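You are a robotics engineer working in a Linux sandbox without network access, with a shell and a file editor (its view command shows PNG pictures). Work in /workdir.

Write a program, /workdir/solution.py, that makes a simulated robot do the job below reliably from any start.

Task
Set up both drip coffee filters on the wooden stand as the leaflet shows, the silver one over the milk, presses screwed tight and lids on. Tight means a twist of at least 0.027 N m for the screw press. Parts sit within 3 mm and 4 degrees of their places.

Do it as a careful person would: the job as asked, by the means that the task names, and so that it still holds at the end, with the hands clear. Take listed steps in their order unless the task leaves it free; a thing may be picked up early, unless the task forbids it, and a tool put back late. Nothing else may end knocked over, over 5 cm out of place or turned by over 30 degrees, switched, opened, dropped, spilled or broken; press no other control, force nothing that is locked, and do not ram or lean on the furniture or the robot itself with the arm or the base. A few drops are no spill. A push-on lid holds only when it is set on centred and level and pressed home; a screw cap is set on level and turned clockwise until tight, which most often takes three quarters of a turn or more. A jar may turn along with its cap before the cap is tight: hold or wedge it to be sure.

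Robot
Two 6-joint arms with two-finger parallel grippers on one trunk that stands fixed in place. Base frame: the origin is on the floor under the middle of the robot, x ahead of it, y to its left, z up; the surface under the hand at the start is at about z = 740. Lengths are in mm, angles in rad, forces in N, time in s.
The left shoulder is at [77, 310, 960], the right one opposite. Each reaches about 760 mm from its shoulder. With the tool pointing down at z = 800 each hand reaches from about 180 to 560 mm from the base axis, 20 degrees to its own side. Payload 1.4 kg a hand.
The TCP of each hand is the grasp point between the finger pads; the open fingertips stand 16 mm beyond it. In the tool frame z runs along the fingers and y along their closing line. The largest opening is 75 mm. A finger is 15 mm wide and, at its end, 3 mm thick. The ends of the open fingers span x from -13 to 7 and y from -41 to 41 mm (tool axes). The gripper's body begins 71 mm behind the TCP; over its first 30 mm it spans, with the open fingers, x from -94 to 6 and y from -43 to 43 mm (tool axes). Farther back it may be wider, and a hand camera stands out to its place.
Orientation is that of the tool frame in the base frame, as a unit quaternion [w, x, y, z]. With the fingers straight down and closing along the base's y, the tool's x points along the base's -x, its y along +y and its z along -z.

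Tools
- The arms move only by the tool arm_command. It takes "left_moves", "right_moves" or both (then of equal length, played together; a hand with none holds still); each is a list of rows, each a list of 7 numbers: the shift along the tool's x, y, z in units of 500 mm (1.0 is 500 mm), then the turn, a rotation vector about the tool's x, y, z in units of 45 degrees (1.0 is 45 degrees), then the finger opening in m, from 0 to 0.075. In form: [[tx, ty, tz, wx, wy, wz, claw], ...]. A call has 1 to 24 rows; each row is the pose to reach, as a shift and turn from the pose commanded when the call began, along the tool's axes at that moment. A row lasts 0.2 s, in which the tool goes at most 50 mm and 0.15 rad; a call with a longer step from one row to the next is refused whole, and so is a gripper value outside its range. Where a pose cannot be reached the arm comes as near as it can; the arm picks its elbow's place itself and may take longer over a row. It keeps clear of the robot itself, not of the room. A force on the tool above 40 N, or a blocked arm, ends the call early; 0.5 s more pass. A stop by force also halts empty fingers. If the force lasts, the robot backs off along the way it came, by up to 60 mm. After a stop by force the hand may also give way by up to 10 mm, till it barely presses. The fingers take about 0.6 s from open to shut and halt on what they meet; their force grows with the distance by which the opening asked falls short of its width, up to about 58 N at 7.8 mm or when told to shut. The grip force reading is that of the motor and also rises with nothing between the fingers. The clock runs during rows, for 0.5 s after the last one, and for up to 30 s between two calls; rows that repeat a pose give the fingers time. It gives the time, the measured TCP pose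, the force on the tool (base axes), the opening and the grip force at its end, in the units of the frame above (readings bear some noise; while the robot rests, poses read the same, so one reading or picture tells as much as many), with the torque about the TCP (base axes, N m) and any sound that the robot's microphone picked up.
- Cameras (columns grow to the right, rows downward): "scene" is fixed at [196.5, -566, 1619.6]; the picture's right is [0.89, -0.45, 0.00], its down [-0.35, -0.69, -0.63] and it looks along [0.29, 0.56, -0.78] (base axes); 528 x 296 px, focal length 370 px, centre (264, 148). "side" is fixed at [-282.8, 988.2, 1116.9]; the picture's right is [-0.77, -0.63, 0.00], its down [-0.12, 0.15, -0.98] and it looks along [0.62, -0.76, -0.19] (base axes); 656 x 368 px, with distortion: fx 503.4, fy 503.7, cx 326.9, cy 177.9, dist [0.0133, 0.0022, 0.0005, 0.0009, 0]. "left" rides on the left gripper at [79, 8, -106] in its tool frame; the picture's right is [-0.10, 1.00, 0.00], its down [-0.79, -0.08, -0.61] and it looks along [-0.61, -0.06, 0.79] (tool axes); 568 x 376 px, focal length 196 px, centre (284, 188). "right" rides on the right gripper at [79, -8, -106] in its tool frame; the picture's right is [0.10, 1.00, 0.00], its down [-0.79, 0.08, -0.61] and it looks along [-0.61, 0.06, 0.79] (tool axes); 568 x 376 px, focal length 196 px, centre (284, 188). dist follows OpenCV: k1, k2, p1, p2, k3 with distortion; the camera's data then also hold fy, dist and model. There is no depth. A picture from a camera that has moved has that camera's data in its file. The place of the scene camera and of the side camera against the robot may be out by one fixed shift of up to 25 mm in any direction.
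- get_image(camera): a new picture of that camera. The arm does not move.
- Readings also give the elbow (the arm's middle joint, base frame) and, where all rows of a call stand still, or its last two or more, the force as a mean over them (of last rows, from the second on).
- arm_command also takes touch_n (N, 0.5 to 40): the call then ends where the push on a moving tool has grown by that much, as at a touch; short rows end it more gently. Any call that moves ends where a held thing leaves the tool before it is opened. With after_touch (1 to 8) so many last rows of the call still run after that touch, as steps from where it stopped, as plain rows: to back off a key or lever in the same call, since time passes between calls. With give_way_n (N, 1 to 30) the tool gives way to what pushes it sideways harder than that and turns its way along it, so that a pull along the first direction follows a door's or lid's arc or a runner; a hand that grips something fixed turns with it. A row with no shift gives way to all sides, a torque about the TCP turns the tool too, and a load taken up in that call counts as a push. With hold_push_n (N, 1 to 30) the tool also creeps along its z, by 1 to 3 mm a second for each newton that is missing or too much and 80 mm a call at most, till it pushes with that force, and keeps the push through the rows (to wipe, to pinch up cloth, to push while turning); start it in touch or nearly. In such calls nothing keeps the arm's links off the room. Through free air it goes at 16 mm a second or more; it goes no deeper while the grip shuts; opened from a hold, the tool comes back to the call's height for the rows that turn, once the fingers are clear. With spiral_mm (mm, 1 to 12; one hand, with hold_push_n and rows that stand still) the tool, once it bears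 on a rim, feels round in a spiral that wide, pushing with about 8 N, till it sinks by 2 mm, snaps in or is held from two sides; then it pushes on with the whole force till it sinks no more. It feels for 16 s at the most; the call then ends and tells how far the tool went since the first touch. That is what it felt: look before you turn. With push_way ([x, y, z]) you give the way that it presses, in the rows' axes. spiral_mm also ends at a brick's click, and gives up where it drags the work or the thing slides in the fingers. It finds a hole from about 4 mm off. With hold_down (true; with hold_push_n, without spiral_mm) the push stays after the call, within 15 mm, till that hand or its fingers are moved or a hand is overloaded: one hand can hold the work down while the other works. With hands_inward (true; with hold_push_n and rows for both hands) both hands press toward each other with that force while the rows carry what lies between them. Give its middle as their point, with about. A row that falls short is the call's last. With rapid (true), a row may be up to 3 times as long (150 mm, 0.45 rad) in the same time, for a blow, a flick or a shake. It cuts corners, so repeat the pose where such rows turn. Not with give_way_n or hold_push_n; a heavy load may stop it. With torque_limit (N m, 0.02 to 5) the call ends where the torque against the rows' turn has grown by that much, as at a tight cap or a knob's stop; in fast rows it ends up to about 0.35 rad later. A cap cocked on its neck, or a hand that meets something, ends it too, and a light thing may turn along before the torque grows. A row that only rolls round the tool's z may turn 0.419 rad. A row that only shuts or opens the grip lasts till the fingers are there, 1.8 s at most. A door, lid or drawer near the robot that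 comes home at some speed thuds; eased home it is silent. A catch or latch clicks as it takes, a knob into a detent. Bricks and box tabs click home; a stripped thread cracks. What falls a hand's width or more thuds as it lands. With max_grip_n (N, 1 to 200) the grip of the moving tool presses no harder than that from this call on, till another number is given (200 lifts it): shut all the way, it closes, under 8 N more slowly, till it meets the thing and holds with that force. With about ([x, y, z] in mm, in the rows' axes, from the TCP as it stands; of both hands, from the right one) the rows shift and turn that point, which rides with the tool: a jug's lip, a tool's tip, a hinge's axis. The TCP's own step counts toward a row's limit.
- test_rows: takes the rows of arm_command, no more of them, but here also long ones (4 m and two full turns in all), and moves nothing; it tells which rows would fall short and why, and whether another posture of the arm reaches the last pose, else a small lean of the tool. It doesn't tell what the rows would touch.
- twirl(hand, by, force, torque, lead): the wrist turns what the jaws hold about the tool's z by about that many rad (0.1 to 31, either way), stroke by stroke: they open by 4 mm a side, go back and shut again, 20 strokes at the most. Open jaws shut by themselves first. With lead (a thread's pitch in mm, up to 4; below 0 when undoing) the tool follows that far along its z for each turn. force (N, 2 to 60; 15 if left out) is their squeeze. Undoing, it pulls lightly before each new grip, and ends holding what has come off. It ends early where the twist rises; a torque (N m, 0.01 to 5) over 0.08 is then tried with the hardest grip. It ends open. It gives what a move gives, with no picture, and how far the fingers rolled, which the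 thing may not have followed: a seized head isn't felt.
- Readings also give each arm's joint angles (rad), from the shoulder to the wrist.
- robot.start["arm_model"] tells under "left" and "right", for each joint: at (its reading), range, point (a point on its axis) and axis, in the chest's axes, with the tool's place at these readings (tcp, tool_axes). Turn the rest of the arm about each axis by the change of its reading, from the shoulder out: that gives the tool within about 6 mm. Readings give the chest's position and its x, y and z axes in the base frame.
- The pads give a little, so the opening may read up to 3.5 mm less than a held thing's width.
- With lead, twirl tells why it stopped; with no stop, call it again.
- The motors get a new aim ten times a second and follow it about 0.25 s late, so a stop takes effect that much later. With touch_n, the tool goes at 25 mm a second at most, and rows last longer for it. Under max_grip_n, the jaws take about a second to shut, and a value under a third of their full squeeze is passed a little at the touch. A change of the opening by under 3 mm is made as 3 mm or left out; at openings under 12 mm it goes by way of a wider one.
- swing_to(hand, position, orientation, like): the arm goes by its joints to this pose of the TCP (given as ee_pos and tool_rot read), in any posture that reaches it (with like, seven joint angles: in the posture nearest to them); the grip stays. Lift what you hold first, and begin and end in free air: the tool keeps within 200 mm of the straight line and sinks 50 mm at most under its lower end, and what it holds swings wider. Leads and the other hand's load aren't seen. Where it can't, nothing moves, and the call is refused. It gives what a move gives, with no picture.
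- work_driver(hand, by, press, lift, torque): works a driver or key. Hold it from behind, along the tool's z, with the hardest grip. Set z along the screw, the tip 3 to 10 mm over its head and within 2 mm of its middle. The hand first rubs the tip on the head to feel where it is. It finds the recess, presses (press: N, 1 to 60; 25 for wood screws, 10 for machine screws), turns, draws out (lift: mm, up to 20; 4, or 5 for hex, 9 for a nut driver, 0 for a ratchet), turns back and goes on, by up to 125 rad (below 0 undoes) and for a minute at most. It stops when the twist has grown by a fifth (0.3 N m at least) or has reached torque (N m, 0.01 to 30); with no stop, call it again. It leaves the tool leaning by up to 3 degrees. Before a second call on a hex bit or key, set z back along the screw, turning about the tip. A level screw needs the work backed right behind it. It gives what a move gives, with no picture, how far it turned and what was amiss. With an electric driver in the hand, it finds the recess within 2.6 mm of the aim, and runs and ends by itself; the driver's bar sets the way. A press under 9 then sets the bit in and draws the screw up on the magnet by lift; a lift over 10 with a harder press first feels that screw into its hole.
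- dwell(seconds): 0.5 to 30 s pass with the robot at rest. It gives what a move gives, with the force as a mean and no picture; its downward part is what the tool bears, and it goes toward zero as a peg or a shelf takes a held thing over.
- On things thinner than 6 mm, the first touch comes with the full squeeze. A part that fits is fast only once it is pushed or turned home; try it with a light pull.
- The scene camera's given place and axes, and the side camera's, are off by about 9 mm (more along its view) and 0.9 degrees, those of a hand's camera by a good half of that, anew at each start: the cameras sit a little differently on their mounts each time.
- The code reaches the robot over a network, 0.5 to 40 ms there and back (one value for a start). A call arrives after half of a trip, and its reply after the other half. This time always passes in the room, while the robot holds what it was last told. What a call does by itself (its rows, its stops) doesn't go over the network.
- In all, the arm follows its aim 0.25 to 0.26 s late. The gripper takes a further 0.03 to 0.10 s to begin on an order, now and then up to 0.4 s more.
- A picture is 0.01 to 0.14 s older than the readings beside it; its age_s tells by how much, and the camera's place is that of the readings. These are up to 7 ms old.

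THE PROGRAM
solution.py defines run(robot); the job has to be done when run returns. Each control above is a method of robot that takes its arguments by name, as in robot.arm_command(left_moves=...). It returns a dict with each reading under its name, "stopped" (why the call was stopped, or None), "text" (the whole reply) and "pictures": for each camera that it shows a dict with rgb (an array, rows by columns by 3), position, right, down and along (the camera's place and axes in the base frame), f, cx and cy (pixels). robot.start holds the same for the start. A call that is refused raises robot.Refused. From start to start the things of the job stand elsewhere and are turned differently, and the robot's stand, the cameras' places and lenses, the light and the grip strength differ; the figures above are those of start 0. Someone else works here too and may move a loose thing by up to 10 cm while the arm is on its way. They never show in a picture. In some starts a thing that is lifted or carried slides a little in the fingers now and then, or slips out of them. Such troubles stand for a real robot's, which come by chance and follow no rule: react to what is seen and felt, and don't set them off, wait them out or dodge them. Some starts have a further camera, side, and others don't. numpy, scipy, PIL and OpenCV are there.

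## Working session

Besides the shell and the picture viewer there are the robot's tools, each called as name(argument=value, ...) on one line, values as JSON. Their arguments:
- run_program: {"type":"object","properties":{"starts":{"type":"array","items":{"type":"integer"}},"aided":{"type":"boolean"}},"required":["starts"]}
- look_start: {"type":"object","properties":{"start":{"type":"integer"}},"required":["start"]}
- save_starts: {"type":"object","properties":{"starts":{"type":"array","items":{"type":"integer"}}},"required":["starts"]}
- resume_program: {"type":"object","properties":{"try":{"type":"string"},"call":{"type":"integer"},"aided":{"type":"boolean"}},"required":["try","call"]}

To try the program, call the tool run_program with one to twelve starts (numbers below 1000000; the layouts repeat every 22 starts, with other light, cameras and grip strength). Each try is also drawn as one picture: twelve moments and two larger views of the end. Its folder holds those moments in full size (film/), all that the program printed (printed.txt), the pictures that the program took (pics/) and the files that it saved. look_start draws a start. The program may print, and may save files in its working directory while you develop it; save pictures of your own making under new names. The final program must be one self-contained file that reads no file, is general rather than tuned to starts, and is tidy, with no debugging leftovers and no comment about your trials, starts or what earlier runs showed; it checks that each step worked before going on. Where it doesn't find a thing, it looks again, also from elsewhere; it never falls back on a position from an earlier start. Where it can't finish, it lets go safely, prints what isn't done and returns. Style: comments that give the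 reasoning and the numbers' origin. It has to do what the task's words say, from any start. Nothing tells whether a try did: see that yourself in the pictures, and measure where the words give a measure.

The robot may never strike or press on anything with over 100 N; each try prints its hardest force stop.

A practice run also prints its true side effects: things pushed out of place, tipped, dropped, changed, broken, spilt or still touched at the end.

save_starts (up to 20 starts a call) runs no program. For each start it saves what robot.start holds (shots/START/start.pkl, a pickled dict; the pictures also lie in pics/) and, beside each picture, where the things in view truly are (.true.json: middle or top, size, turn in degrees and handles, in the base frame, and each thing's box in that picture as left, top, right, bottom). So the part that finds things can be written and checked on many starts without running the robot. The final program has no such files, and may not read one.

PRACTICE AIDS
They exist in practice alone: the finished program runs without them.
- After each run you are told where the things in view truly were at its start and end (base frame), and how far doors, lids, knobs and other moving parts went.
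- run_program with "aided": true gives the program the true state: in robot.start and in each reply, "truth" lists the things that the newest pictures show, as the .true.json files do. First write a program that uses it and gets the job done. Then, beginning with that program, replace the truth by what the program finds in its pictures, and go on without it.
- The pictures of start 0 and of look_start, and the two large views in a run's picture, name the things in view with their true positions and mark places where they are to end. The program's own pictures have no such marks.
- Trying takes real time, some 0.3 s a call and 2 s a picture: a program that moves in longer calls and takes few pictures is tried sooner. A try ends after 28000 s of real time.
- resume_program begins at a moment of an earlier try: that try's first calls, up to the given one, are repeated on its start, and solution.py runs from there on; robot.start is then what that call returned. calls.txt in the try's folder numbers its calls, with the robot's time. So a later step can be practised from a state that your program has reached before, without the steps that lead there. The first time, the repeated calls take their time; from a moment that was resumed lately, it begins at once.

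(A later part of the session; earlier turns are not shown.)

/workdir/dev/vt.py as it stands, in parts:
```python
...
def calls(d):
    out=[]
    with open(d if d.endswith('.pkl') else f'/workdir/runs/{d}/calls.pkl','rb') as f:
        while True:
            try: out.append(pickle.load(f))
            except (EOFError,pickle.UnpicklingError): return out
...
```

```bash
cd /workdir; cat src/b_things.py
```

```text
# ---------------------------------------------------------------------------------------------------------------------
# The things on the table, and the hand
# ---------------------------------------------------------------------------------------------------------------------

# The table's height is given. The parts are laid out on two boards, 8 mm thick.
TABLE = 740.0
BOARD = 748.0
# The stand is 230 x 120 x 21 mm. Its recesses are 10 mm deep and lie 60 mm to either side of its middle.
STAND_HALF = np.array([115.0, 60.0])
STAND_TOP = 761.0
RECESS_FLOOR = 751.0
RECESS_RADIUS = 29.4
RECESS_AT = 60.0
# The washing trug beside the boards is 300 x 235 x 85 mm.
TRUG_HALF = np.array([150, 117.5])
TRUG_RIM = 825.0
# Which part of a rim shows as an edge: all of it, or the part toward or away from the camera.
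ALL, NEAR, FAR = 0, 1, -1


@dataclass(eq=False)
class Shape:
    """A round part, measured up from its foot."""

    name: str
    rims: list           # radius, height and side of each circular edge
    walls: list          # radius, lower and upper height of each cylinder that it is made of
    discs: list          # radius and height of each face that hides what lies behind it
    height: float
    rise: float          # how far its foot sits over the foot of the part that carries it
    entry: float         # how far its foot then lies under that part's rim
    grip_height: float   # where the pads take it, with the fingertips clear of any flange and of its seat
    grip_width: float    # what the jaws read there
    opening: float       # the jaws' opening on the way there: some mm wider, yet narrow enough to pass the neighbours
    leeway: tuple        # how far the pads may miss that spot, across and along the axis
    sure: float          # the least score of a find on the table: over what look-alikes get, under what the part gets
    plain: float         # the same for its agreement with a close picture of its seat
    weight: float = 0.3
    short: float = 0.0   # how far the pads stop short of its axis

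    @property
    def radius(self):
        return max(wall[0] for wall in self.walls)

    def foot(self, place, axis):
        """Where the foot is when the part stands, leans or lies with its middle over this place."""
        rise = axis[..., 2:]
        lifts = [radius * np.sqrt(1 - rise ** 2) - height * rise for radius, *ends in self.walls for height in ends]
        return place - axis * [1, 1, 0] * self.height / 2 + UP * np.max(lifts, 0) * (rise < 0.5)


GLASS = Shape("glass", rims=[(28.2, 82, ALL), (24.6, 82, ALL), (27.5, 0.5, NEAR)], walls=[(28, 0, 82)], discs=[],
              height=82, rise=0, entry=10, grip_height=58, grip_width=55.5, opening=70, leeway=(3, 5),
              sure=0.24, plain=0.45, weight=1.6)
SAUCER = Shape("saucer", rims=[(40, 8, FAR), (39.7, 6.4, NEAR), (27.5, 17, FAR), (29.3, 17, NEAR), (29.2, 8.3, NEAR)],
               walls=[(23.5, 0, 6), (40, 6, 8), (29.3, 8, 17)], discs=[(40, 7)],
               height=17, rise=76, entry=6, grip_height=15.5, grip_width=58.8, opening=72, leeway=(3, 2.3),
               sure=0.41, plain=0.6)
CHAMBER = Shape("chamber", rims=[(24.1, 52, ALL), (25.7, 0.4, NEAR)], walls=[(26, 0, 52)], discs=[(26, 0)],
                height=52, rise=8, entry=9, grip_height=34, grip_width=51.5, opening=65, leeway=(3, 4),
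                sure=0.43, plain=0.56)
PRESS = Shape("press", rims=[(21.8, 2, FAR), (21.8, 0, NEAR), (6.8, 33, FAR)],
              walls=[(22, 0, 2), (4.4, 2, 21), (7, 21, 33)], discs=[(22, 1), (7, 32)],
              height=33, rise=21, entry=31, grip_height=28.5, grip_width=13.8, opening=23, leeway=(2.5, 2.3),
              sure=0.29, plain=0.55)
LID = Shape("lid", rims=[(29, 7, FAR), (29, 6, NEAR), (6.2, 24.6, FAR), (6.4, 13.3, NEAR)],
            walls=[(22.5, 0, 6), (29, 6, 7), (6.5, 13, 25)], discs=[(28.6, 7), (18, 10), (6.5, 24)],
            height=25, rise=46, entry=6, grip_height=21.5, grip_width=12.8, opening=30, leeway=(2.5, 2.3),
            sure=0.39, plain=0.7)
# A saucer that has landed on its face is taken by its spigot.
UPTURNED = replace(SAUCER, rims=[(40, 11, FAR), (39.7, 9.4, NEAR), (23.3, 17, NEAR), (23.5, 11.3, NEAR)],
                   walls=[(29.3, 0, 9), (40, 9, 11), (23.5, 11, 17)], discs=[(40, 10)],
                   grip_height=18.5, grip_width=47, opening=62, leeway=(3, 1.5))
# The knob of a press that has fallen over lies on the table, which stops the fingertips a few mm early.
TOPPLED = replace(PRESS, leeway=(5, 3))
# A cup beyond the usual reach is pinched under its rim, by the fingertips' foremost corners, about 6 mm ahead of the
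# pads. Met over 10 mm short of its widest it would squirt away; the low chamber needs half of that, the glass none.
FAR_OUT = {cup: replace(cup, grip_height=cup.height - 10, short=short, grip_width=cup.grip_width - 1, leeway=(2.5, 3))
           for cup, short in ((GLASS, 6), (CHAMBER, 11.5))}


def outline(shape, distance, step):
    """The edges of a shape seen from this distance along x, each as rows of a point and a tangent every step mm."""
    pieces = []
    for radius, height, side in shape.rims:
        graze = np.arccos(radius / max(distance, radius))
        start, end = {ALL: (0, 2 * np.pi), NEAR: (-graze, graze), FAR: (graze, 2 * np.pi - graze)}[side]
        pieces.append(arc(radius, height, start, end, int(np.ceil(radius * (end - start) / step))))
    for radius, low, high in shape.walls:
        # The sides of a lower wall are too few pixels long to count.
        if high - low > 7:
            x = radius ** 2 / max(distance, radius)
            for y in np.sqrt(radius ** 2 - x ** 2) * np.array([1, -1]):
                pieces.append(line([x, y, low], [x, y, high], int(np.ceil((high - low) / step))))
    return pieces


def toward(eye, position, axis):
    """Axes with z along the part's axis and x toward the eye, and the eye's distance from that axis."""
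    across = np.cross(axis, eye - position)
    y = unit(across)
    return np.stack([np.cross(y, axis), y, np.broadcast_to(axis, y.shape)], -1), norm(across)


class Unknown:
    """Numbers that the pictures refine: how far they now lie from their prior, and how far they are likely to."""

    def __init__(self, spread):
        self.spread = np.array(spread, float)
        self.value = np.zeros(len(self.spread))


class Thing:
    """Something on the table, with a pose that can be fitted to pictures."""

    # The share of its outline that lay on an edge in the last fit: 0.5 to 0.9 where it is, under 0.35 elsewhere.
    agreement = 0.0

    def __init__(self, position, turn):
        self.put(position, turn)

    def put(self, position, turn, spread=(0,) * 6, pivot=0.0):
        """Take this pose as the prior. By spread, it may shift along its axes and turn round them, pivot mm up."""
        self.prior, self.pivot, self.error = (np.array(position, float), turn), pivot, Unknown(spread)

    def loosen(self, spread):
        """Take the present pose as the prior."""
        self.put(self.position, self.turn, spread)

    def start_at(self, position, turn):
        """Let the next fit begin at this pose, though it is still drawn toward the prior."""
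        origin, axes = self.prior
        shift = position - origin + (turn - axes)[:, 2] * self.pivot
        self.error.value = np.concatenate([shift @ axes, rotvec(turn @ axes.T) @ axes]) * (self.error.spread > 0)

    @property
    def position(self):
        origin, axes = self.prior
        swing = (axes - self.turn)[:, 2] * self.pivot if self.pivot else 0
        return origin + axes @ self.error.value[:3] + swing

    @property
    def turn(self):
        axes = self.prior[1]
        return rot(axes @ self.error.value[3:]) @ axes

    def twists(self):
        """How it moves with each of its six errors."""
        axes = self.prior[1].T
        return np.vstack([slides(axes), turns(self.position + self.turn[:, 2] * self.pivot, axes)])


class Part(Thing):
    """A glass or a part of a filter. Its position is the middle of its foot."""

    def __init__(self, name, shape, position=(0, 0, 0), axis=UP):
        super().__init__(position, leaning(axis))
        self.name = name
        self.kind = self.shape = shape   # what it is, and what it looks like the way it rests
        self.side, self.below = 0, None  # its recess (1 or -1), and the part that is to carry it
        self.found = False
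        self.may_be_seated = False       # it has been on its way to its seat, so that is where to look first
        self.seated = self.askew = self.tight = self.centred = False
        self.places_tried, self.ways_tried = [], []

    @property
    def axis(self):
        return self.turn[:, 2]

    @property
    def lean(self):
        return np.degrees(np.arccos(min(self.axis[2], 1)))

    @property
    def lies(self):
        return self.lean > 60

    @property
    def middle(self):
        return self.position + self.axis * self.shape.height / 2

    def edges(self, eye, step):
        """Points and tangents of its outline as seen from the eye."""
        frame, distance = toward(eye, self.position, self.axis)
        local = np.vstack(outline(self.shape, distance, step))
        return self.position + local[:, :3] @ frame.T, local[:, 3:] @ frame.T

    def distance(self, points):
        local = (points - self.position) @ self.turn
        out, up = norm(local[..., :2]), local[..., 2]
        return np.min([beyond(out - radius, np.maximum(low - up, up - high))
                       for radius, low, high in self.shape.walls], 0)

    def may_hide(self, eye, thing):
        """A quick test that spares the next one. Glass hides nothing, and no two parts span over 130 mm."""
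        aside = norm(np.cross(unit(thing.position - eye), self.position - eye))
        return self.kind is not GLASS and (aside < 130 or isinstance(thing, Stand))

    def hides(self, eye, points):
        """Whose way to the eye runs through a disc or a wall. These count a hair smaller, to spare their own rims."""
        hidden = np.zeros(len(points), bool)
        start, way = (points - self.position) @ self.turn, unit(eye - points) @ self.turn
        for radius, height in self.shape.discs:
            far = (height - start[:, 2]) / (way[:, 2] + 1e-9)
            hidden |= (far > 1) & (norm(start[:, :2] + far[:, None] * way[:, :2]) < radius - 0.5)
        a, b = (way[:, :2] ** 2).sum(1), (start[:, :2] * way[:, :2]).sum(1)
        for radius, low, high in self.shape.walls:
            square = b ** 2 - a * ((start[:, :2] ** 2).sum(1) - (radius - 0.3) ** 2)
            for sign in (1, -1):
                far = (sign * np.sqrt(abs(square)) - b) / a
                height = start[:, 2] + far * way[:, 2]
                hidden |= (square > 0) & (far > 1) & (height > low) & (height < high) & (far < norm(eye - points))
        return hidden


class Box(Thing):
    """An upright box, turned by heading (rad)."""

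    def __init__(self, centre, heading, half, top):
        super().__init__([*centre, TABLE], rot(UP * heading))
        self.half, self.top = np.array(half), top

    @property
    def corners(self):
        return self.half * [[1, 1], [-1, 1], [-1, -1], [1, -1]]

    def distance(self, points):
        outside = abs((points - self.position) @ self.turn)[..., :2] - self.half
        return beyond(beyond(outside[..., 0], outside[..., 1]), points[..., 2] - self.top)


class Trug(Box):
    def edges(self, eye, step):
        """The straight parts of the rim, between its rounded corners."""
        corners = np.column_stack([self.corners, [self.top - TABLE] * 4])
        local = np.vstack([line(0.9 * a + 0.1 * b, 0.1 * a + 0.9 * b, 25)
                           for a, b in zip(corners, np.roll(corners, -1, 0))])
        return self.position + local[:, :3] @ self.turn.T, local[:, 3:] @ self.turn.T

    def may_hide(self, eye, thing):
        return False


class Stand(Box):
    name = "stand"

    def __init__(self, centre, heading):
        super().__init__(centre, heading, STAND_HALF, STAND_TOP)

    def recess(self, side):
        return self.position + self.turn @ [side * RECESS_AT, 0, RECESS_FLOOR - TABLE]

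    def edges(self, eye, step):
        """The rims of the recesses, the top's edges, and the lower edges of the faces that are turned to the eye."""
        eye, top = (eye - self.position) @ self.turn, STAND_TOP - TABLE
        pieces = [arc(RECESS_RADIUS, top, 0, 2 * np.pi, int(185 / step)) + [x, 0, 0, 0, 0, 0]
                  for x in (RECESS_AT, -RECESS_AT)]
        for a, b in zip(self.corners, np.roll(self.corners, -1, 0)):
            faces_eye = (eye[:2] - a) @ unit(a + b) > 0
            # The shadow at the foot puts the lower edge about 1 mm up.
            for height in (top, 1.2) if faces_eye else (top,):
                pieces.append(line([*a, height], [*b, height], int(norm(b - a) / step / 2)))
        local = np.vstack(pieces)
        return self.position + local[:, :3] @ self.turn.T, local[:, 3:] @ self.turn.T

    def may_hide(self, eye, thing):
        return thing is not self

    def hides(self, eye, points):
        """What lies down in a recess."""
        local = (points - self.position) @ self.turn
        return (abs(local[:, :2]) < STAND_HALF - 1).all(1) & (local[:, 2] < STAND_TOP - TABLE - 0.5)


# Where the robot won't let a hand go: the beam that carries its shoulders, and its trunk.
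BODY = [Box([0, 0], 0, [155, 480], 915), Box([0, 0], 0, [125, 130], 1500)]

# One finger in the tool frame, with y counted from its inner face: the two edges that its camera sees, and its hull.
FINGER_BACK = np.array([[6.5, 2.2, 13.5], [6.5, 7.1, -12.5], [6.5, 24.0, -52.0]])
FINGER_FACE = np.array([[-6.0, 0, 11.5], [-14.0, 0, 3.0], [-26.0, 0, -14.5]])
FINGER_HULL = np.array([[7, 0, 16], [7, 3, 16], [-8, 0, 16], [-8, 3, 16], [7, 8, -13], [7, 0, -62], [7, 27, -62],
                        [-62, 0, -62], [-62, 27, -62]], float)
PALM_HULL = np.array([[x, y, z] for x in (7, -94) for y in (-62, 62) for z in (-58, -130)], float)


def on_finger(points, side, opening):
    return (points + [0, opening / 2, 0]) * [1, side, 1]


def finger_edges(opening):
    pieces = []
    for side, edge in itertools.product((1, -1), (FINGER_BACK, FINGER_FACE)):
        corners = on_finger(edge, side, opening)
        pieces += [line(a, b, int(norm(b - a) / 3)) for a, b in zip(corners, corners[1:])]
    return np.vstack(pieces)


def hand_balls(opening):
    """The hand as balls in the tool frame, one row of x, y, z and radius each. The fingers are bare points."""
    finger = [[x, y, z, 0] for z in (16, 8, 0, -8, -16, -26, -36, -47, -58)
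              for x in np.linspace(7, np.interp(z, [-58, 16], [-60, -8]), 3)
              for y in (opening / 2, opening / 2 + np.interp(z, [-58, -13, 16], [26, 7.5, 3]))]
    rack = grid([-3, -30, -56, -83], [0, 25, opening / 2 + 22], [-72, -92], [11])
    half = np.vstack([finger, rack])
    body = grid([-44], [0], [-115, -150, -190, -230], [48])
    camera = [[30, 0, -125, 12], [55, 0, -122, 12], [85, 5, -113, 19], [85, -5, -113, 19]]
    return np.vstack([half, half * [1, -1, 1, 1], body, camera])
```

```bash
cd /workdir; cat src/d_arm.py; cat src/f_planning.py
```

```text
# ---------------------------------------------------------------------------------------------------------------------
# Moving a soft arm
# ---------------------------------------------------------------------------------------------------------------------

OPEN = 75.0
# The elbow's readings between which it is used: it is straight at 0.24, and its range ends at 3.1 with the arm folded
# flat, which the hand's own bulk doesn't allow.
ELBOW = np.array([0.33, 2.72])
# The first joint's reading beyond which the arm would swing into the trunk.
INWARD = 1.17
# The joints, as measured from how the readings trail the commands: their stiffness (N mm/rad), the angle by which
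# friction holds each back (for the shoulder more with each mm of reach), and the play between motor and link.
STIFFNESS = np.array([80, 80, 80, 10, 10, 10]) * 1000.0
FRICTION = np.array([3.6, 4.5, 5.5, 4.6, 5.0, 5.0]) / 1000
FRICTION_PER_REACH = np.array([0, 0.018, 0, 0, 0, 0]) / 1000
PLAY = np.array([2.2, 0, 0, 0.4, 0.7, 0.4]) / 1000


class Trouble(Exception):
    """A step went wrong in a way that a fresh look and another go may mend."""


class Stopped(Trouble):
    """The robot ended a move early."""


class Lost(Trouble):
    """A thing isn't where it was last seen."""


class Missing(Trouble):
    """A thing wasn't found from anywhere, or only out of reach."""


def between(start, end, shares):
    """The poses at these shares of the straight way from one pose to another."""
    turn = rotvec(end[1] @ start[1].T)
    return [(start[0] + (end[0] - start[0]) * share, rot(turn * share) @ start[1]) for share in shares]


def gap(start, end):
    """The way between two poses in mm, with a turn counted at the 300 mm from the fingertips to the wrist."""
    return max(norm(end[0] - start[0]), 300 * norm(rotvec(end[1] @ start[1].T)))


def eased(count):
    """The shares of a way in so many steps, at half speed at its ends so that the soft arm doesn't swing."""
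    share = np.arange(1, count + 1) / count
    return share / 2 + (1 - np.cos(np.pi * share)) / 4


class Arm(Hand):
    """An arm that is told true poses, and works out the commands that get it there against its errors and friction."""

    def __init__(self, robot, name):
        super().__init__(robot.start, name)
        self.robot, self.reading = robot, robot.start
        self.command = self.q
        # Beside the robot, high over the table and out of the other arm's way.
        self.rest = np.array([270.0, 450 * self.side, 960]), facing(0, 10)
        self.opening = OPEN
        self.lift = 0.0           # the upward force that the hand is to exert
        self.droop = np.zeros(6)  # how far the commands have to lead the joints; learnt from each free move
        self.trim = np.zeros(6)   # the joints' errors near this pose, from the last picture
        # The part in the hand, its hold as last seen, and its hold when the jaws closed or it last slid.
        self.held = self.hold = self.grasp = None

    def read(self, key):
        return np.array(self.reading[f"{self.name}_{key}"])

    @property
    def motors(self):
        return self.read("joint angles")[JOINTS]

    @property
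    def q(self):
        return self.motors + self.play

    @property
    def pose(self):
        return self.forward(self.q + self.trim)[:2]

    @property
    def parked(self):
        return norm(self.pose[0] - self.rest[0]) < 40

    def bearing(self, point):
        """The yaw at which the shoulder sees this point."""
        x, y, _ = point - self.chain.points[0]
        return np.degrees(np.arctan2(y, x))

    def reaches(self, pose, margin=0.06):
        """Whether each joint keeps this many rad in hand there, for the corrections that the pictures will ask."""
        q = self.inverse(*pose)
        inside = (q > self.chain.low + margin).all() and (q < self.chain.high - margin).all()
        return inside and ELBOW[0] + 2 * margin < q[2] < ELBOW[1] - margin and q[0] < INWARD - margin

    def joints_for(self, pose):
        """The readings at which the hand comes nearest to this pose, which may be up to one row's length away."""
        q = np.clip(self.inverse(*pose, bend=ELBOW), self.chain.low + 0.01, self.chain.high - 0.01)
        if gap(self.forward(q), pose) > 50:
            raise Trouble(f"the {self.name} arm can't reach {pose[0].round()}")
        return q - self.trim

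    def send(self, commands, turned_at=None, **limits):
        """Run these joint commands as rows. turned_at is where each joint last changed its way, for its play."""
        links = self.q if turned_at is None else turned_at
        for some in (commands[first:first + 24] for first in range(0, len(commands), 24)):
            origin, axes = self.chain.forward(self.command)[:2]
            rows = [[*((position - origin) @ axes / 500).tolist(), *(rotvec(axes.T @ tool) / (np.pi / 4)).tolist(),
                     self.opening / 1000] for position, tool, *_ in map(self.chain.forward, some)]
            self.reading = self.robot.arm_command(**{self.name + "_moves": rows}, **limits)
            self.command = some[-1]
            self.play = np.clip(links - self.motors, -PLAY, PLAY)
            # The motors trail their command by 0.1 rad at the most, unless the robot has cut a row short.
            if self.reading["stopped"] or abs(self.command - self.motors).max() > 0.14:
                self.command, self.lift = self.motors, 0.0
                raise Stopped(f"the {self.name} arm was stopped: {self.reading['stopped'] or 'it fell short'}")

    def start_afresh(self):
        """Rows count from the robot's last command, which a stop leaves unknown. A swing on the spot sets it anew."""
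        command = self.motors
        self.reading = self.robot.swing_to(hand=self.name, position=self.read("ee_pos").tolist(),
                                           orientation=self.read("tool_rot").tolist(),
                                           like=self.read("joint angles").tolist())
        self.command, self.droop = command, np.zeros(6)

    def balance(self, q, lift):
        """The command that holds these joint angles while the hand exerts this lift, and the friction about it.

        Each joint gets its own share of the force. A command that merely lay lower would bend the wrist, which is
        eight times softer than the rest, and slide the hand forward."""
        position, _, points, axes = self.forward(q)
        torque = np.cross(axes, position - points)[:, 2] * lift
        return q + self.droop + torque / STIFFNESS, FRICTION + FRICTION_PER_REACH * norm((points[3] - points[0])[:2])

    def follow(self, poses, lift=None, free=True, **limits):
        """Go through these poses, a row each, while the lift changes to the one given. free: nothing is touched."""
        lifts = np.linspace(self.lift, self.lift if lift is None else lift, len(poses) + 1)[1:]
        commands, last, way, run = [self.command], self.q, np.zeros(6), np.zeros(6)
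        for pose, self.lift in zip(poses, lifts):
            q = self.joints_for(pose)
            # Keep track of each joint's way and of how far it has run that way, to half a step of its encoder.
            moves = abs(q - last) > 0.0009
            run = np.where(moves & (np.sign(q - last) != way), 0, run) + moves * abs(q - last)
            way, last = np.where(moves, np.sign(q - last), way), np.where(moves, q, last)
            # A joint that moves is led by its friction and play; one that is to stand is eased, so that it sticks.
            centre, friction = self.balance(q, self.lift)
            command = centre + np.where(way, way * (friction + PLAY), -self.play)
            # A row may be 50 mm or 0.15 rad long, which gap counts as 45.
            rows = int(gap(self.chain.forward(commands[-1]), self.chain.forward(command)) / 42) + 1
            commands += list(np.linspace(commands[-1], command, rows + 1)[1:])
        self.send(commands[1:] + commands[-1:], last - way * run, **limits)
        if free:
            # Joints stick and slip by 5 mrad, so what is left over after a shorter run says nothing about the droop.
            self.droop += (q - self.q) * np.interp(run, [0.003, 0.005, 0.2], [0, 0.25, 0.5])

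    def move(self, *stops, speed=30.0, **how):
        """Go straight from pose to pose, at about speed mm a row."""
        poses = [self.pose]
        for stop in stops:
            poses += between(poses[-1], stop, eased(int(gap(poses[-1], stop) / speed + 2.5)))
        self.follow(poses[1:], **how)

    def nudge(self, point, way):
        """Shift this point of the hand by a small level way with the wrist alone, whose steps are the finest."""
        q = self.q + self.trim
        points, axes = self.forward(q)[2:]
        step = np.zeros(6)
        step[3:5] = np.linalg.solve(np.cross(axes, point - points)[3:5, :2].T, way[:2])
        self.follow([self.forward(q + step * share)[:2] for share in (0.6, 1)], free=False)

    def grip(self, opening, **limits):
        """Ease the joints, so that the hand neither creeps on nor springs back, and then work the jaws."""
        self.send([self.balance(self.motors, self.lift)[0]])
        self.opening = opening
        self.send([self.command], **limits)

    def grips(self, shape):
        """Whether the jaws read this shape's width, give or take the 3.5 mm by which the pads may yield."""
        return abs(self.read("grip_width") - shape.grip_width) < 3.5

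    def look(self):
        picture = self.robot.get_image(camera=self.name)["pictures"][self.name]
        return View(self, picture, float(self.read("grip_width")))


# ---------------------------------------------------------------------------------------------------------------------
# Choosing holds and ways
# ---------------------------------------------------------------------------------------------------------------------

# The spot between the pads that is to meet a part: 5 mm short of the fingertips, so that these clear its flange.
PAD = np.array([2.5, 0.0, 11.0])
# An empty hand travels over the glasses. A part is carried just over the stand, where a fall does least harm.
CRUISE = BOARD + GLASS.height + 10
CARRY = STAND_TOP + 25
# A press goes down by six turns of its 0.8 mm thread.
SINK = 5.0
# The hand's tilts against a standing part's axis. Straight down it reaches only 490 mm, at 50 degrees 690; beyond 75
# its camera, which hangs under the fingers, is on the table. What lies can be held at any angle.
TILTS = range(10, 76, 5)
ALL_TILTS = range(-145, 146, 5)
# Held so, a part goes from lying to standing with the hand never more than 45 degrees off the vertical.
RIGHTING = -45
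# For what can only be let go somewhere else first: the holds to take it with, the axes to let it go at, and from what
# height. What the wrist can't turn all the way is let go past its tipping point, just over the table.
DETOURS = {UPTURNED: ((-50, -45, 45, 50), tipped(108, 12), 20),
           TOPPLED: ((-90, -80, -70, 70, 80, 90), tipped(40, 12), 20),
           **{shape: (range(45, 81), [UP], 0) for shape in FAR_OUT.values()}}


def planned_hold(shape, tilt):
    """A hold is the part's foot and its axis in the tool frame. This one has the pads at the shape's grip."""
    ahead, _, axis = facing(0, tilt)
    return PAD + ahead * shape.short - axis * shape.grip_height, axis


def upright(axis):
    """A held part's own axes in the tool frame: ahead, along the jaws' closing line, and up its axis."""
    across = unit([0, 1, 0] - axis[1] * axis)
    return np.array([np.cross(across, axis), across, axis]).T


def stance(hold, position, axis, yaw):
    """The tool's pose that has a part held so at this position and along this axis, the hand headed along yaw."""
    tool = leaning(axis) @ rot(UP * np.radians(yaw)) @ upright(hold[1]).T
    return position - tool @ hold[0], tool


def raised(pose, height):
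    return pose[0] + UP * height, pose[1]


def backed(pose, distance):
    """Drawn back halfway between straight up and along the fingers, which lifts the low camera as it goes."""
    return pose[0] + unit(UP - pose[1][:, 2]) * distance, pose[1]


def about(pose, point, angle):
    """The pose swung by this many degrees round the vertical through the point."""
    turn = rot(UP * np.radians(angle))
    return point + turn @ (pose[0] - point), turn @ pose[1]


def swung(start, end):
    """The degrees round the vertical from one pose to the other."""
    return np.degrees(rotvec(end[1] @ start[1].T)[2])


def part_balls(shape, hold):
    """A held part as small balls round its foot and round its top."""
    foot, axis = hold
    points = np.vstack([ring(shape.radius, 0, 12), ring(shape.walls[-1][0], shape.height, 12), np.zeros(3)])
    return np.hstack([foot + points @ leaning(axis).T, np.ones((len(points), 1))])


def clearances(poses, balls, obstacles, floor=BOARD):
    """For each pose, how near these balls of the hand come to the obstacles and, all but the fingers, to the floor."""
    points = np.array([position + balls[:, :3] @ tool.T for position, tool in poses])
    nearest = np.where(balls[:, 3] > 0, points[..., 2] - floor, np.inf)
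    for obstacle in obstacles:
        nearest = np.minimum(nearest, obstacle.distance(points))
    return (nearest - balls[:, 3]).min(1)


def strain(arm, poses, balls, obstacles, floor=BOARD):
    """What speaks against working through these poses: 0 is easy, 10 tight, infinity out of the question."""
    if not all(map(arm.reaches, poses)):
        return np.inf
    room = clearances(poses, balls, obstacles, floor).min()
    if room < 0:
        return np.inf
    # Things are known to about 5 mm, so 6 mm of room is tight. With the elbow under 1.2 rad the arm is so straight that
    # a short move outward takes big turns of shoulder and elbow, and ends erratically.
    return max(16 - room, 0) ** 2 / 10 + 25 * max(1.2 - arm.inverse(*poses[0])[2], 0)


def best_heading(arm, shape, hold, position, axis, obstacles, hover):
    """The strain and the yaw of the easiest way to have the part there, come down to it by hover mm, and draw back."""
    # Only near the robot is the table bare under the hand; farther out its camera hangs over the boards.
    balls, floor, options = hand_balls(shape.opening), min(BOARD, position[2]) if position[0] < 650 else BOARD, []
    for yaw in arm.bearing(position) + np.arange(-180, 180, 10):
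        pose = stance(hold, position, axis, yaw)
        jaws = pose[1][:, 1]
        aside = abs((np.degrees(np.arctan2(-jaws[0], jaws[1])) - arm.bearing(position) + 180) % 360 - 180)
        tilt = np.degrees(np.arccos(-pose[1][2, 2]))
        # The jaws have to be fairly level to pass round a part that rests on something; the wrist rolls 118 degrees.
        if abs(jaws[2]) < 0.4 and aside < 125 and tilt < 85:
            poses = [pose, raised(pose, hover), backed(pose, 35), backed(pose, 75)]
            # Best is a hand in line with its arm and at about 28 degrees, where its camera sees both foot and seat.
            awkwardness = aside / 30 + max(aside - 80, 0) / 4 + abs(tilt - 28) / 15 + max(tilt - 50, 0) / 5
            options.append((strain(arm, poses, balls, obstacles, floor) + awkwardness + 3 * abs(jaws[2]), yaw))
    return min(options, default=(np.inf, 0.0))


def route(arm, goal, obstacles):
    """The stops of the lowest way to the goal, up, across and down, that keeps 25 mm clear once it is under way."""
    def lifted(pose, height):
        """The pose raised to that height, and drawn in toward the shoulder as far as the arm needs for that."""
        inward = unit((arm.chain.points[0] - pose[0]) * [1, 1, 0])
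        options = [(pose[0] + UP * (height - pose[0][2]) + inward * way, pose[1]) for way in range(0, 161, 8)]
        return pose if height <= pose[0][2] else next(filter(arm.reaches, options), options[0])

    def along(stops):
        """A pose every 15 mm, without the first."""
        return [pose for a, b in zip(stops, stops[1:])
                for pose in between(a, b, np.linspace(0, 1, int(gap(a, b) / 15) + 2)[1:])]

    def reachable(poses):
        return all(arm.reaches(pose, margin=0.02) or gap(start, pose) < 20 for pose in poses)

    start, balls = arm.pose, hand_balls(max(arm.opening, arm.read("grip_width")))
    if arm.held:
        balls = np.vstack([balls, part_balls(arm.held.shape, arm.hold)])
    hang = -min((balls[:, :3] @ tool[2] - balls[:, 3]).min() for _, tool in (start, goal))
    lowest, options = (CARRY if arm.held else CRUISE) + hang, []
    # At 1080 mm even a held glass passes over a finished stack with room to spare.
    for height in np.arange(lowest, 1081, 10):
        ends = [lifted(start, height), lifted(goal, height)]
        stops = [start, *ends, goal]
        if reachable(ends) and not reachable(along(ends)):
            # Where the straight line runs into a joint's end, go across by the joints.
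            stops[1:3] = [arm.forward(q)[:2] for q in np.linspace(*(arm.inverse(*end) for end in ends), 6)]
        poses = [start, *along(stops)]
        if reachable(poses):
            # The ends may be close to things; from there the room has to grow by 0.4 mm for each mm of the way.
            room, points = clearances(poses, balls, obstacles, TABLE), np.array([pose[0] for pose in poses])
            wanted = np.minimum(room[0] + 0.4 * norm(points - start[0]), room[-1] + 0.4 * norm(points - goal[0]))
            shortfall = (np.minimum(wanted, 25) - room).max()
            options.append((shortfall + (height - lowest) / 30, [b for a, b in zip(stops, stops[1:]) if gap(a, b) > 1]))
            if shortfall <= 1:
                break
    if not options:
        raise Trouble(f"the {arm.name} arm has no way to {goal[0].round()}")
    note("route", round(min(option[0] for option in options)), len(options))
    return min(options, key=lambda option: option[0])[1] or [goal]


def widest_stroke(arm, tilt, position, obstacles):
    """The degrees through which the hand can turn a press at this position in one go, and the yaw to begin at."""
    yaws = arm.bearing(position) + np.arange(90, -91, -5)
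    poses = [stance(planned_hold(PRESS, tilt), position, UP, yaw) for yaw in yaws]
    rooms = clearances([raised(pose, -SINK) for pose in poses], hand_balls(PRESS.opening), obstacles)
    best, run = (0, 0.0), []
    for yaw, pose, room in zip(yaws, poses, rooms):
        # With its elbow straighter than 0.65 rad the arm no longer keeps to a circle.
        fits = room > 10 and arm.reaches(pose) and arm.reaches(backed(pose, 45)) and arm.inverse(*pose)[2] > 0.65
        run = run + [yaw] if fits else []
        best = max(best, (run[0] - yaw, run[0])) if run else best
    return best
```

```bash
cd /workdir; cat src/c_vision.py; ls runs/039_start80 runs/039_start80/film; awk '$2>1030 && $2<1300' runs/039_start80/calls.txt | tr '\n' ';' | sed 's/ s arm_command/A/g; s/ s get_image/I/g'; ls runs/039_start80/pics | head -8; cat runs/039_start80/pics/$(ls runs/039_start80/pics | grep json | sed -n 20p)
```

```text
# ---------------------------------------------------------------------------------------------------------------------
# Fitting outlines to pictures
# ---------------------------------------------------------------------------------------------------------------------

# How far an arm is likely to lie from its readings for good: its three big joints (rad), its wrist's three (the given
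# 2 to 6 degrees), the place of its shoulder (mm), the place (mm) and the turn (rad) of its camera once that is fitted
# to the fingers, and the lean of its footing (rad).
ARM_SPREAD = [0.006] * 3 + [0.05] * 3 + [15] * 3 + [0.5] * 3 + [0.006] * 3 + [0.015] * 2
# How far each joint may lie off on top of that in one picture, where one step of its encoder is 1.75 mrad.
VIEW_SPREAD = np.array([0.003, 0.002, 0.002, 0.003, 0.003, 0.003])


def camera_of(picture):
    """The camera's place and axes as the readings have them."""
    axes = np.array([picture["right"], picture["down"], picture["along"]], float)
    return np.array(picture["position"], float), nearest_rotation(axes.T)


def sample(image, pixels):
    """The image's values between its pixels."""
    flat = (pixels.reshape(-1, 2) - 0.5).astype(np.float32)
    # remap takes at most 32767 rows or columns, so the list is folded.
    padded = np.vstack([flat, np.zeros((256 - len(flat) % 256, 2), np.float32)]).reshape(-1, 256, 2)
    values = cv2.remap(image, padded, None, cv2.INTER_LINEAR, borderMode=cv2.BORDER_REPLICATE)
    return values.reshape(padded.shape[0] * 256, -1)[:len(flat)].reshape(pixels.shape[:-1] + (values[0, 0].size,))


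class Hand:
    """How one arm and its camera truly lie against their readings."""

    def __init__(self, start, name):
        self.name, self.chain = name, Chain(start, name)
        self.side = 1 if name == "left" else -1
        position, tool = self.chain.forward(np.array(start["arm_model"][name]["at"])[JOINTS])[:2]
        eye, look = camera_of(start["pictures"][name])
        self.mount = (eye - position) @ tool, tool.T @ look
        self.mount_shift = np.zeros(3)
        self.error = Unknown(ARM_SPREAD)
        self.play = np.zeros(6)  # how far each link lags behind its motor

    def footing(self):
        """The turn and the shift of the whole arm."""
        turn, shoulder = rot([*self.error.value[15:], 0]), self.chain.points[0]
        return turn, self.error.value[6:9] + shoulder - turn @ shoulder

    def forward(self, q):
        turn, shift = self.footing()
        position, tool, points, axes = self.chain.forward(q + self.error.value[:6])
        return turn @ position + shift, turn @ tool, points @ turn.T + shift, axes @ turn.T

    def inverse(self, position, tool, **limits):
        turn, shift = self.footing()
        return self.chain.inverse((position - shift) @ turn, turn.T @ tool, **limits) - self.error.value[:6]

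    def camera(self, position, tool):
        shift, turn = self.mount_shift + self.error.value[9:12], rot(self.error.value[12:15])
        return position + tool @ (self.mount[0] + shift), tool @ turn @ self.mount[1]


class View:
    """One picture by a hand's camera, with the pose that the hand truly had for it."""

    def __init__(self, hand, picture, opening):
        self.hand, self.opening = hand, opening
        self.focal, self.centre = picture["f"], np.array([picture["cx"], picture["cy"]])
        self.image = cv2.GaussianBlur(picture["rgb"].astype(np.float32), (0, 0), 0.6)
        eye, look = camera_of(picture)
        tool = look @ hand.mount[1].T
        self.q = hand.chain.inverse(eye - tool @ hand.mount[0], tool) + hand.play
        self.error = Unknown(VIEW_SPREAD)
        self.in_hand = []
        self.update()
        self.mask_hand()

    def update(self):
        """Work out the poses of hand and camera, and how they move with each error, from the errors as they stand."""
        self.position, self.tool, points, axes = self.hand.forward(self.q + self.error.value)
        self.eye, self.look = self.hand.camera(self.position, self.tool)
        self.joint_twists = turns(points, axes)
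        self.hand_twists = np.vstack([self.joint_twists, slides(np.eye(3)), slides(self.tool.T),
                                      turns(self.eye, self.tool.T), turns(points[0], np.eye(3)[:2])])

    def mask_hand(self):
        """Mark the pixels that the hand leaves free, keeping 3 away from it and from the picture's border."""
        self.free, self.field = np.ones(self.image.shape[:2], np.uint8), None
        for hull in (PALM_HULL, on_finger(FINGER_HULL, 1, self.opening), on_finger(FINGER_HULL, -1, self.opening)):
            pixels = self.project(self.position + hull @ self.tool.T)[0]
            cv2.fillConvexPoly(self.free, cv2.convexHull(pixels.astype(np.int32)), 0)
        self.free = cv2.erode(self.free, np.ones((7, 7), np.uint8), borderValue=0)

    def project(self, points):
        """The points' pixels and depths."""
        local = (points - self.eye) @ self.look
        depth = np.maximum(local[..., 2], 1)
        return local[..., :2] / depth[..., None] * self.focal + self.centre, depth

    def ground(self, pixels, height):
        """The points at this height that the pixels show."""
        rays = np.hstack([(pixels - self.centre) / self.focal, np.ones((len(pixels), 1))]) @ self.look.T
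        return self.eye + rays * ((height - self.eye[2]) / np.minimum(rays[:, 2], -1e-6))[:, None]

    def shows(self, pixels):
        index = np.clip(pixels, 0, np.array(self.free.shape[::-1]) - 1).astype(int)
        return self.free[index[..., 1], index[..., 0]] > 0

    def colours(self, points):
        """The colour at each point, and whether the picture shows it."""
        pixels = self.project(points)[0]
        return sample(self.image, pixels), self.shows(pixels)

    def normals(self, points, tangents):
        """The pixels of an edge's points, and the picture's direction across the edge there."""
        pixels = self.project(points)[0]
        along = unit(self.project(points + 0.1 * tangents)[0] - pixels)
        return pixels, along[..., ::-1] * [1, -1]

    def find_edges(self, pixels, normals, reach):
        """Along each normal, the edge that is both strong and near, and its weight: a half at 8 grey levels."""
        steps = np.arange(-reach - 1, reach + 1.1, 0.5)
        lines = pixels[:, None] + normals[:, None] * steps[:, None]
        profile = sum(sample(self.image, lines + normals[:, None, ::-1] * [k, -k]) for k in (-1, 0, 1)) / 3
        slope = norm(profile[:, 2:] - profile[:, :-2])
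        before, here, after, steps = slope[:, :-2], slope[:, 1:-1], slope[:, 2:], steps[2:-2]
        merit = ((here > before) & (here >= after)) * np.sqrt(here) * np.exp(-(steps / reach) ** 2)
        best = np.arange(len(pixels)), merit.argmax(1)
        # A parabola through the peak and its neighbours places it between the steps.
        bend = np.minimum(before[best] - 2 * here[best] + after[best], -1e-6)
        offset = steps[best[1]] + 0.25 * (before[best] - after[best]) / bend
        strength = np.where(merit[best] > 0, here[best], 0)
        return pixels + normals * np.where(strength > 0, offset, 0)[:, None], strength ** 2 / (strength ** 2 + 8 ** 2)

    def directions(self, blur, blanked):
        """For each pixel the direction of the edge near it, as a doubled angle scaled by how sure it is, and the mask.

        Edges of any contrast well over the grain (6 grey levels a pixel) count alike, so glass does as well as paint.
        """
        if self.field is None:
            across, down = (cv2.Sobel(self.image, cv2.CV_32F, *way, scale=1 / 8) for way in ((1, 0), (0, 1)))
            xx, yy, xy = (across * across).sum(2), (down * down).sum(2), (across * down).sum(2)
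            sure = self.free / (xx + yy + 6 ** 2)
            self.field = np.dstack([(yy - xx) * sure, -2 * xy * sure, self.free])
        field = self.field.copy()
        for thing in blanked:
            pixels, depth = self.project(thing.edges(self.eye, 8)[0])
            if depth.min() > 20:
                hull = cv2.convexHull(pixels.astype(np.int32))
                cv2.fillConvexPoly(field, hull, 0)
                cv2.polylines(field, [hull], True, 0, 3)
        return cv2.GaussianBlur(field, (0, 0), blur)

    def misfit(self, points, targets, normals):
        """By how many pixels each point misses its edge, and how that changes with a twist of the point."""
        pixels, depth = self.project(points)
        inward = -((pixels - self.centre) * normals).sum(1, keepdims=True)
        pull = np.hstack([normals * self.focal, inward]) @ self.look.T / depth[:, None]
        return ((pixels - targets) * normals).sum(1), np.hstack([pull, np.cross(points, pull)])


def visible(view, thing, others):
    """The outline that the view can show, a point every 3.5 pixels: in the thing's axes, as pixels, and the normals."""
    points, tangents = thing.edges(view.eye, 3.5 * norm(view.eye - thing.position) / view.focal)
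    pixels, normals = view.normals(points, tangents)
    keep = view.shows(pixels)
    for other in [*others, *view.in_hand]:
        if keep.any() and other.may_hide(view.eye, thing):
            keep &= ~other.hides(view.eye, points)
    return (points[keep] - thing.position) @ thing.turn, pixels[keep], normals[keep]


def match(view, thing, others, reach):
    """Pair the points of the thing's outline with edges up to reach pixels aside."""
    local, pixels, normals = visible(view, thing, others)
    targets, weights = view.find_edges(pixels, normals, reach)
    return local, targets, normals, weights


def adjust(matches, owners, scales):
    """One Gauss-Newton step on the errors of these things, views and hands for each of the scales.

    An edge that misses by over scale pixels counts less and less. Neighbouring points err alike, so each is trusted
    only to twice the scale, or 2 pixels."""
    unknowns = [owner.error for owner in owners]
    ends = np.cumsum([len(unknown.value) for unknown in unknowns])
    where = {owner: np.arange(end - len(owner.error.value), end) for owner, end in zip(owners, ends)}
    stiffness = 1 / np.maximum(np.concatenate([unknown.spread for unknown in unknowns]), 1e-5) ** 2
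    for scale in scales:
        normal = np.diag(stiffness)
        gradient = stiffness * np.concatenate([unknown.value for unknown in unknowns])
        for view, thing, local, targets, normals, weights in matches:
            miss, wrench = view.misfit(thing.position + local @ thing.turn.T, targets, normals)
            weights = weights / (1 + (miss / scale) ** 2) / (2 * min(scale, 1)) ** 2
            moves = {thing: thing.twists(), view: -view.joint_twists, view.hand: -view.hand_twists}
            index = np.concatenate([where[owner] for owner in moves if owner in where])
            jacobian = wrench @ np.vstack([moves[owner] for owner in moves if owner in where]).T
            normal[np.ix_(index, index)] += (jacobian.T * weights) @ jacobian
            gradient[index] += jacobian.T @ (weights * miss)
        step = np.linalg.solve(normal, -gradient)
        for owner in owners:
            owner.error.value += step[where[owner]]
        for view in {found[0] for found in matches}:
            view.update()


def fit(views, things, reaches, others=(), also=(), still=False):
    """Draw the things' outlines onto the pictures' edges, looking fewer pixels aside each round, and rate the result.

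    The others may hide them. The views and hands named in also are refined along. With still, nothing moves."""
    for reach in reaches:
        matches = [(view, thing, *match(view, thing, [*things, *others], reach)) for view in views for thing in things]
        matches = [found for found in matches if len(found[2])]
        adjust(matches, [*things, *also], [0.2 + reach / 6] * (0 if still else 3))
    hits = {thing: [] for thing in things}
    for view, thing, local, targets, normals, weights in matches:
        miss = view.misfit(thing.position + local @ thing.turn.T, targets, normals)[0]
        hits[thing].extend(weights * np.exp(-miss ** 2 / 2))
    for thing in things:
        thing.agreement = np.mean(hits[thing] or [0.0])


def alike(seen, normals):
    """1 where a sure edge of the picture runs square to these normals, -1 where it runs along them."""
    return seen[..., 0] * (normals[:, 1] ** 2 - normals[:, 0] ** 2) - 2 * seen[..., 1] * normals.prod(1)


def register(view, things, others, owners, span=14):
    """Slide the things' whole outline by up to span pixels to where it fits best, and let the owners' errors follow.

    A rim has look-alikes a few pixels away, which would catch a search that begins edge by edge."""
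    outlines = [visible(view, thing, [*things, *others]) for thing in things]
    pixels, normals = (np.vstack([found[k] for found in outlines]) for k in (1, 2))
    shifts = grid(*[np.arange(-span, span + 1.0)] * 2)
    seen = sample(view.directions(1.0, ()), pixels + shifts[:, None])
    # Points that crowd share their weight, or else a rim seen edge-on would cling to any straight line behind it.
    weights = 1 / np.exp(-(norm(pixels[:, None] - pixels) / 4) ** 2).sum(1)
    # Of two fits that are alike, the nearer is the likelier: 10 pixels cost 5 % of a full score.
    scores = alike(seen, normals) @ weights - 0.05 * weights.sum() * (norm(shifts) / 10) ** 2
    shift = shifts[scores.argmax()]
    adjust([(view, thing, local, pixels + shift, normals, np.ones(len(local)))
            for thing, (local, pixels, normals) in zip(things, outlines)], owners, (30, 30))


def likeness(views, shape, positions, axes, blur, blanked=()):
    """For each of many poses, how well the pictures' edges run along the shape's: about 0 by chance, 1 at best."""
    total = np.zeros((2, len(positions), len(outline(shape, 100, 10))))
    for view in views:
        frames, distances = toward(view.eye, positions, axes)
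        field, pixel = view.directions(blur, blanked), norm(view.eye - positions.mean(0)) / view.focal
        pieces = outline(shape, max(np.median(distances), 50), max(4 * pixel, 5))
        local = np.vstack(pieces).astype(np.float32)
        means = np.repeat(np.diag([1 / len(piece) for piece in pieces]), [len(piece) for piece in pieces], 0)
        to_camera = (frames.transpose(0, 2, 1) @ view.look).astype(np.float32)
        origins = ((positions - view.eye) @ view.look).astype(np.float32)
        # A thousand poses at a time keep the arrays small.
        for some in (slice(first, first + 1000) for first in range(0, len(positions), 1000)):
            points, tangents = local[:, :3] @ to_camera[some] + origins[some, None], local[:, 3:] @ to_camera[some]
            flat = points[..., :2] / np.maximum(points[..., 2:], 1)
            seen = sample(field, flat * np.float32(view.focal) + view.centre.astype(np.float32))
            if shape is TOPPLED:
                # With its foot toward the camera, a press hides its stem and its knob behind its disc.
                eyes = (view.eye - positions[some])[:, None] @ frames[some]
                crossings = local[:, :3] + (eyes - local[:, :3]) * local[:, 2:3] / (local[:, 2:3] - eyes[..., 2:])
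                seen[(eyes[..., 2] < 0) & (local[:, 2] > 2) & (norm(crossings) < shape.radius)] = 0
            # Squaring a complex number doubles its angle.
            along = (tangents[..., :2] - flat * tangents[..., 2:]).view(np.complex64)[..., 0]
            doubled = along * along / (abs(along) ** 2 + 1e-9)
            agrees = seen[..., 0] * doubled.real + seen[..., 1] * doubled.imag
            total[:, some] += np.array([agrees, seen[..., 2]]) @ means
    # A piece that few views show counts less. Each counts by the roots of its score and of its length, so that one
    # long straight edge can't carry a shape.
    weights = total[1] + 0.1 * len(views)
    scores = np.maximum(total[0] / weights, 0)
    weights *= np.sqrt([len(piece) for piece in pieces])
    return (np.sqrt(scores) * weights).sum(1) / weights.sum(1)


def fit_camera_mount(views):
    """Shift the camera on its mount till the fingers lie where these pictures, all with one opening, have them."""
    # The fingers are dark in every picture and the background in few, so each pixel's second brightest parts them.
    merged = copy.copy(views[0])
    merged.image = np.sort([view.image.max(2) for view in views], 0)[-2]
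    edges = finger_edges(merged.opening)
    points, tangents = merged.position + edges[:, :3] @ merged.tool.T, edges[:, 3:] @ merged.tool.T

    def contrast(shift):
        pixels, normals = merged.normals(points - merged.tool @ shift, tangents)
        return abs(sample(merged.image, pixels + 2 * normals) - sample(merged.image, pixels - 2 * normals)).sum()

    # The camera sits about 5 mm off, and more along its view; 18 mm each way covers that three times over.
    shift = max(grid(*[np.arange(-18, 19, 3.0)] * 3), key=contrast)
    for reach in (5, 3, 2, 2):
        pixels, normals = merged.normals(points - merged.tool @ shift, tangents)
        targets, weights = merged.find_edges(pixels, normals, reach)
        miss, wrench = merged.misfit(points - merged.tool @ shift, targets, normals)
        weights = np.sqrt(weights / (1 + (miss / (reach / 4)) ** 2))
        shift += np.linalg.lstsq(wrench[:, :3] @ merged.tool * weights[:, None], miss * weights, rcond=None)[0]
    merged.hand.mount_shift = shift
    for view in views:
        view.update()
        view.mask_hand()
runs/039_start80:
calls.txt
film
film.png
pics
printed.txt
solution.py

runs/039_start80/film:
00_0s.png
01_52s.png
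02_106s.png
03_212s.png
04_335s.png
05_463s.png
06_719s.png
07_940s.png
08_1165s.png
09_1441s.png
10_1683s.png
11_1993s.png
622 1030.6A;623 1031.3A;624 1032.2A;625 1036.9A;626 1036.9I;627 1037.7A;628 1039.0A;629 1040.3A;630 1048.2A;631 1049.3A;632 1050.4A;633 1051.3A;634 1056.0A;635 1056.0I;636 1056.9A;637 1058.2A;638 1059.5A;639 1067.8A;640 1069.0A;641 1069.7A;642 1070.5A;643 1075.3A;644 1075.3I;645 1076.0A;646 1077.3A;647 1078.7A;648 1080.2A;649 1081.3A;650 1082.0A;651 1082.9A;652 1082.9I;653 1083.7A;654 1085.0A;655 1086.3A;656 1087.4A;657 1088.5A;658 1089.2A;659 1090.1A;660 1092.2A;661 1095.1A;662 1099.6A;663 1102.5A;664 1102.5I;665 1104.4A;666 1104.4I;667 1106.2A;668 1106.2I;669 1106.9A;670 1108.4A;671 1110.1A;672 1110.1I;673 1115.7A;674 1116.6A;675 1116.6I;676 1118.4A;677 1118.4I;678 1119.5A;679 1119.5I;680 1120.7A;681 1120.7I;682 1121.9A;683 1121.9I;684 1123.1A;685 1123.1I;686 1124.3A;687 1124.3I;688 1125.9A;689 1125.9I;690 1126.8A;691 1127.7A;692 1130.4A;693 1130.4I;694 1135.2A;695 1138.6A;696 1138.6I;697 1140.3A;698 1140.3I;699 1144.1A;700 1144.8 s swing_to;701 1147.1A;702 1147.1I;703 1150.2A;704 1150.2I;705 1153.2A;706 1153.2I;707 1155.3A;708 1155.4I;709 1157.4A;710 1157.4I;711 1159.5A;712 1159.5I;713 1161.8A;714 1161.8I;715 1164.9A;716 1164.9I;717 1169.4A;718 1169.4I;719 1172.9A;720 1172.9I;721 1176.6A;722 1177.3 s swing_to;723 1179.6A;724 1179.6I;725 1182.2A;726 1182.2I;727 1184.1A;728 1184.1I;729 1186.2A;730 1186.2I;731 1188.3A;732 1188.3I;733 1190.4A;734 1190.4I;735 1192.7A;736 1192.7I;737 1195.7A;738 1195.7I;739 1198.4A;740 1198.4I;741 1201.9A;742 1201.9I;743 1205.6A;744 1210.7A;745 1210.7I;746 1212.9A;747 1212.9I;748 1216.6A;749 1216.6I;750 1218.9A;751 1218.9I;752 1220.9A;753 1220.9I;754 1225.5A;755 1229.6A;756 1229.6I;757 1264.0A;758 1264.7 s swing_to;759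 1266.4A;760 1266.4I;761 1269.0A;762 1269.0I;763 1270.9A;764 1270.9I;765 1273.0A;766 1273.0I;767 1275.0A;768 1275.0I;769 1277.2A;770 1277.2I;771 1279.7A;772 1279.8I;773 1282.7A;774 1282.7I;775 1285.5A;776 1285.5I;777 1289.1A;778 1289.1I;779 1293.0A;780 1293.7 s swing_to;781 1295.5A;782 1295.5I;783 1298.0A;784 1298.0I;785 1299.9A;786 1299.9I;000_left.json
000_left.png
000_right.json
000_right.png
000_scene.json
000_scene.png
000_side.json
000_side.png
{"position": [334.1, -117.4, 982.7], "right": [0.4226, 0.9055, -0.0391], "down": [0.4304, -0.1626, 0.8879], "along": [0.7976, -0.392, -0.4584], "f": 195.5, "cx": 284.0, "cy": 188.0, "age_s": 0.102}
```

```bash
cd /workdir; cat > dev/sheet.py <<'E'
import sys,glob,os,cv2,numpy as np
run,t0,t1=sys.argv[1],float(sys.argv[2]),float(sys.argv[3])
step=int(sys.argv[4]) if len(sys.argv)>4 else 1
cols=int(sys.argv[5]) if len(sys.argv)>5 else 4
imgs=[l.split() for l in open(f'runs/{run}/calls.txt') if 'get_image' in l]
files=sorted(f for f in glob.glob(f'runs/{run}/pics/*.png') if not os.path.basename(f).startswith('000_'))
print(len(imgs),len(files))
sel=[(l,f) for l,f in zip(imgs,files) if t0<=float(l[1])<=t1][::step]
tiles=[]
for l,f in sel:
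    im=cv2.imread(f); cv2.putText(im,f'{os.path.basename(f)[:-4]} c{l[0]} {l[1]}s',(4,18),0,0.6,(0,255,255),2); tiles.append(cv2.resize(im,None,fx=1800/cols/568,fy=1800/cols/568,interpolation=cv2.INTER_AREA))
while len(tiles)%cols: tiles.append(np.zeros_like(tiles[0]))
cv2.imwrite('pics/a.png',np.vstack([np.hstack(tiles[i:i+cols]) for i in range(0,len(tiles),cols)]))
E
python3 dev/sheet.py 039_start80 1082 1145
```

```text
371 371
```

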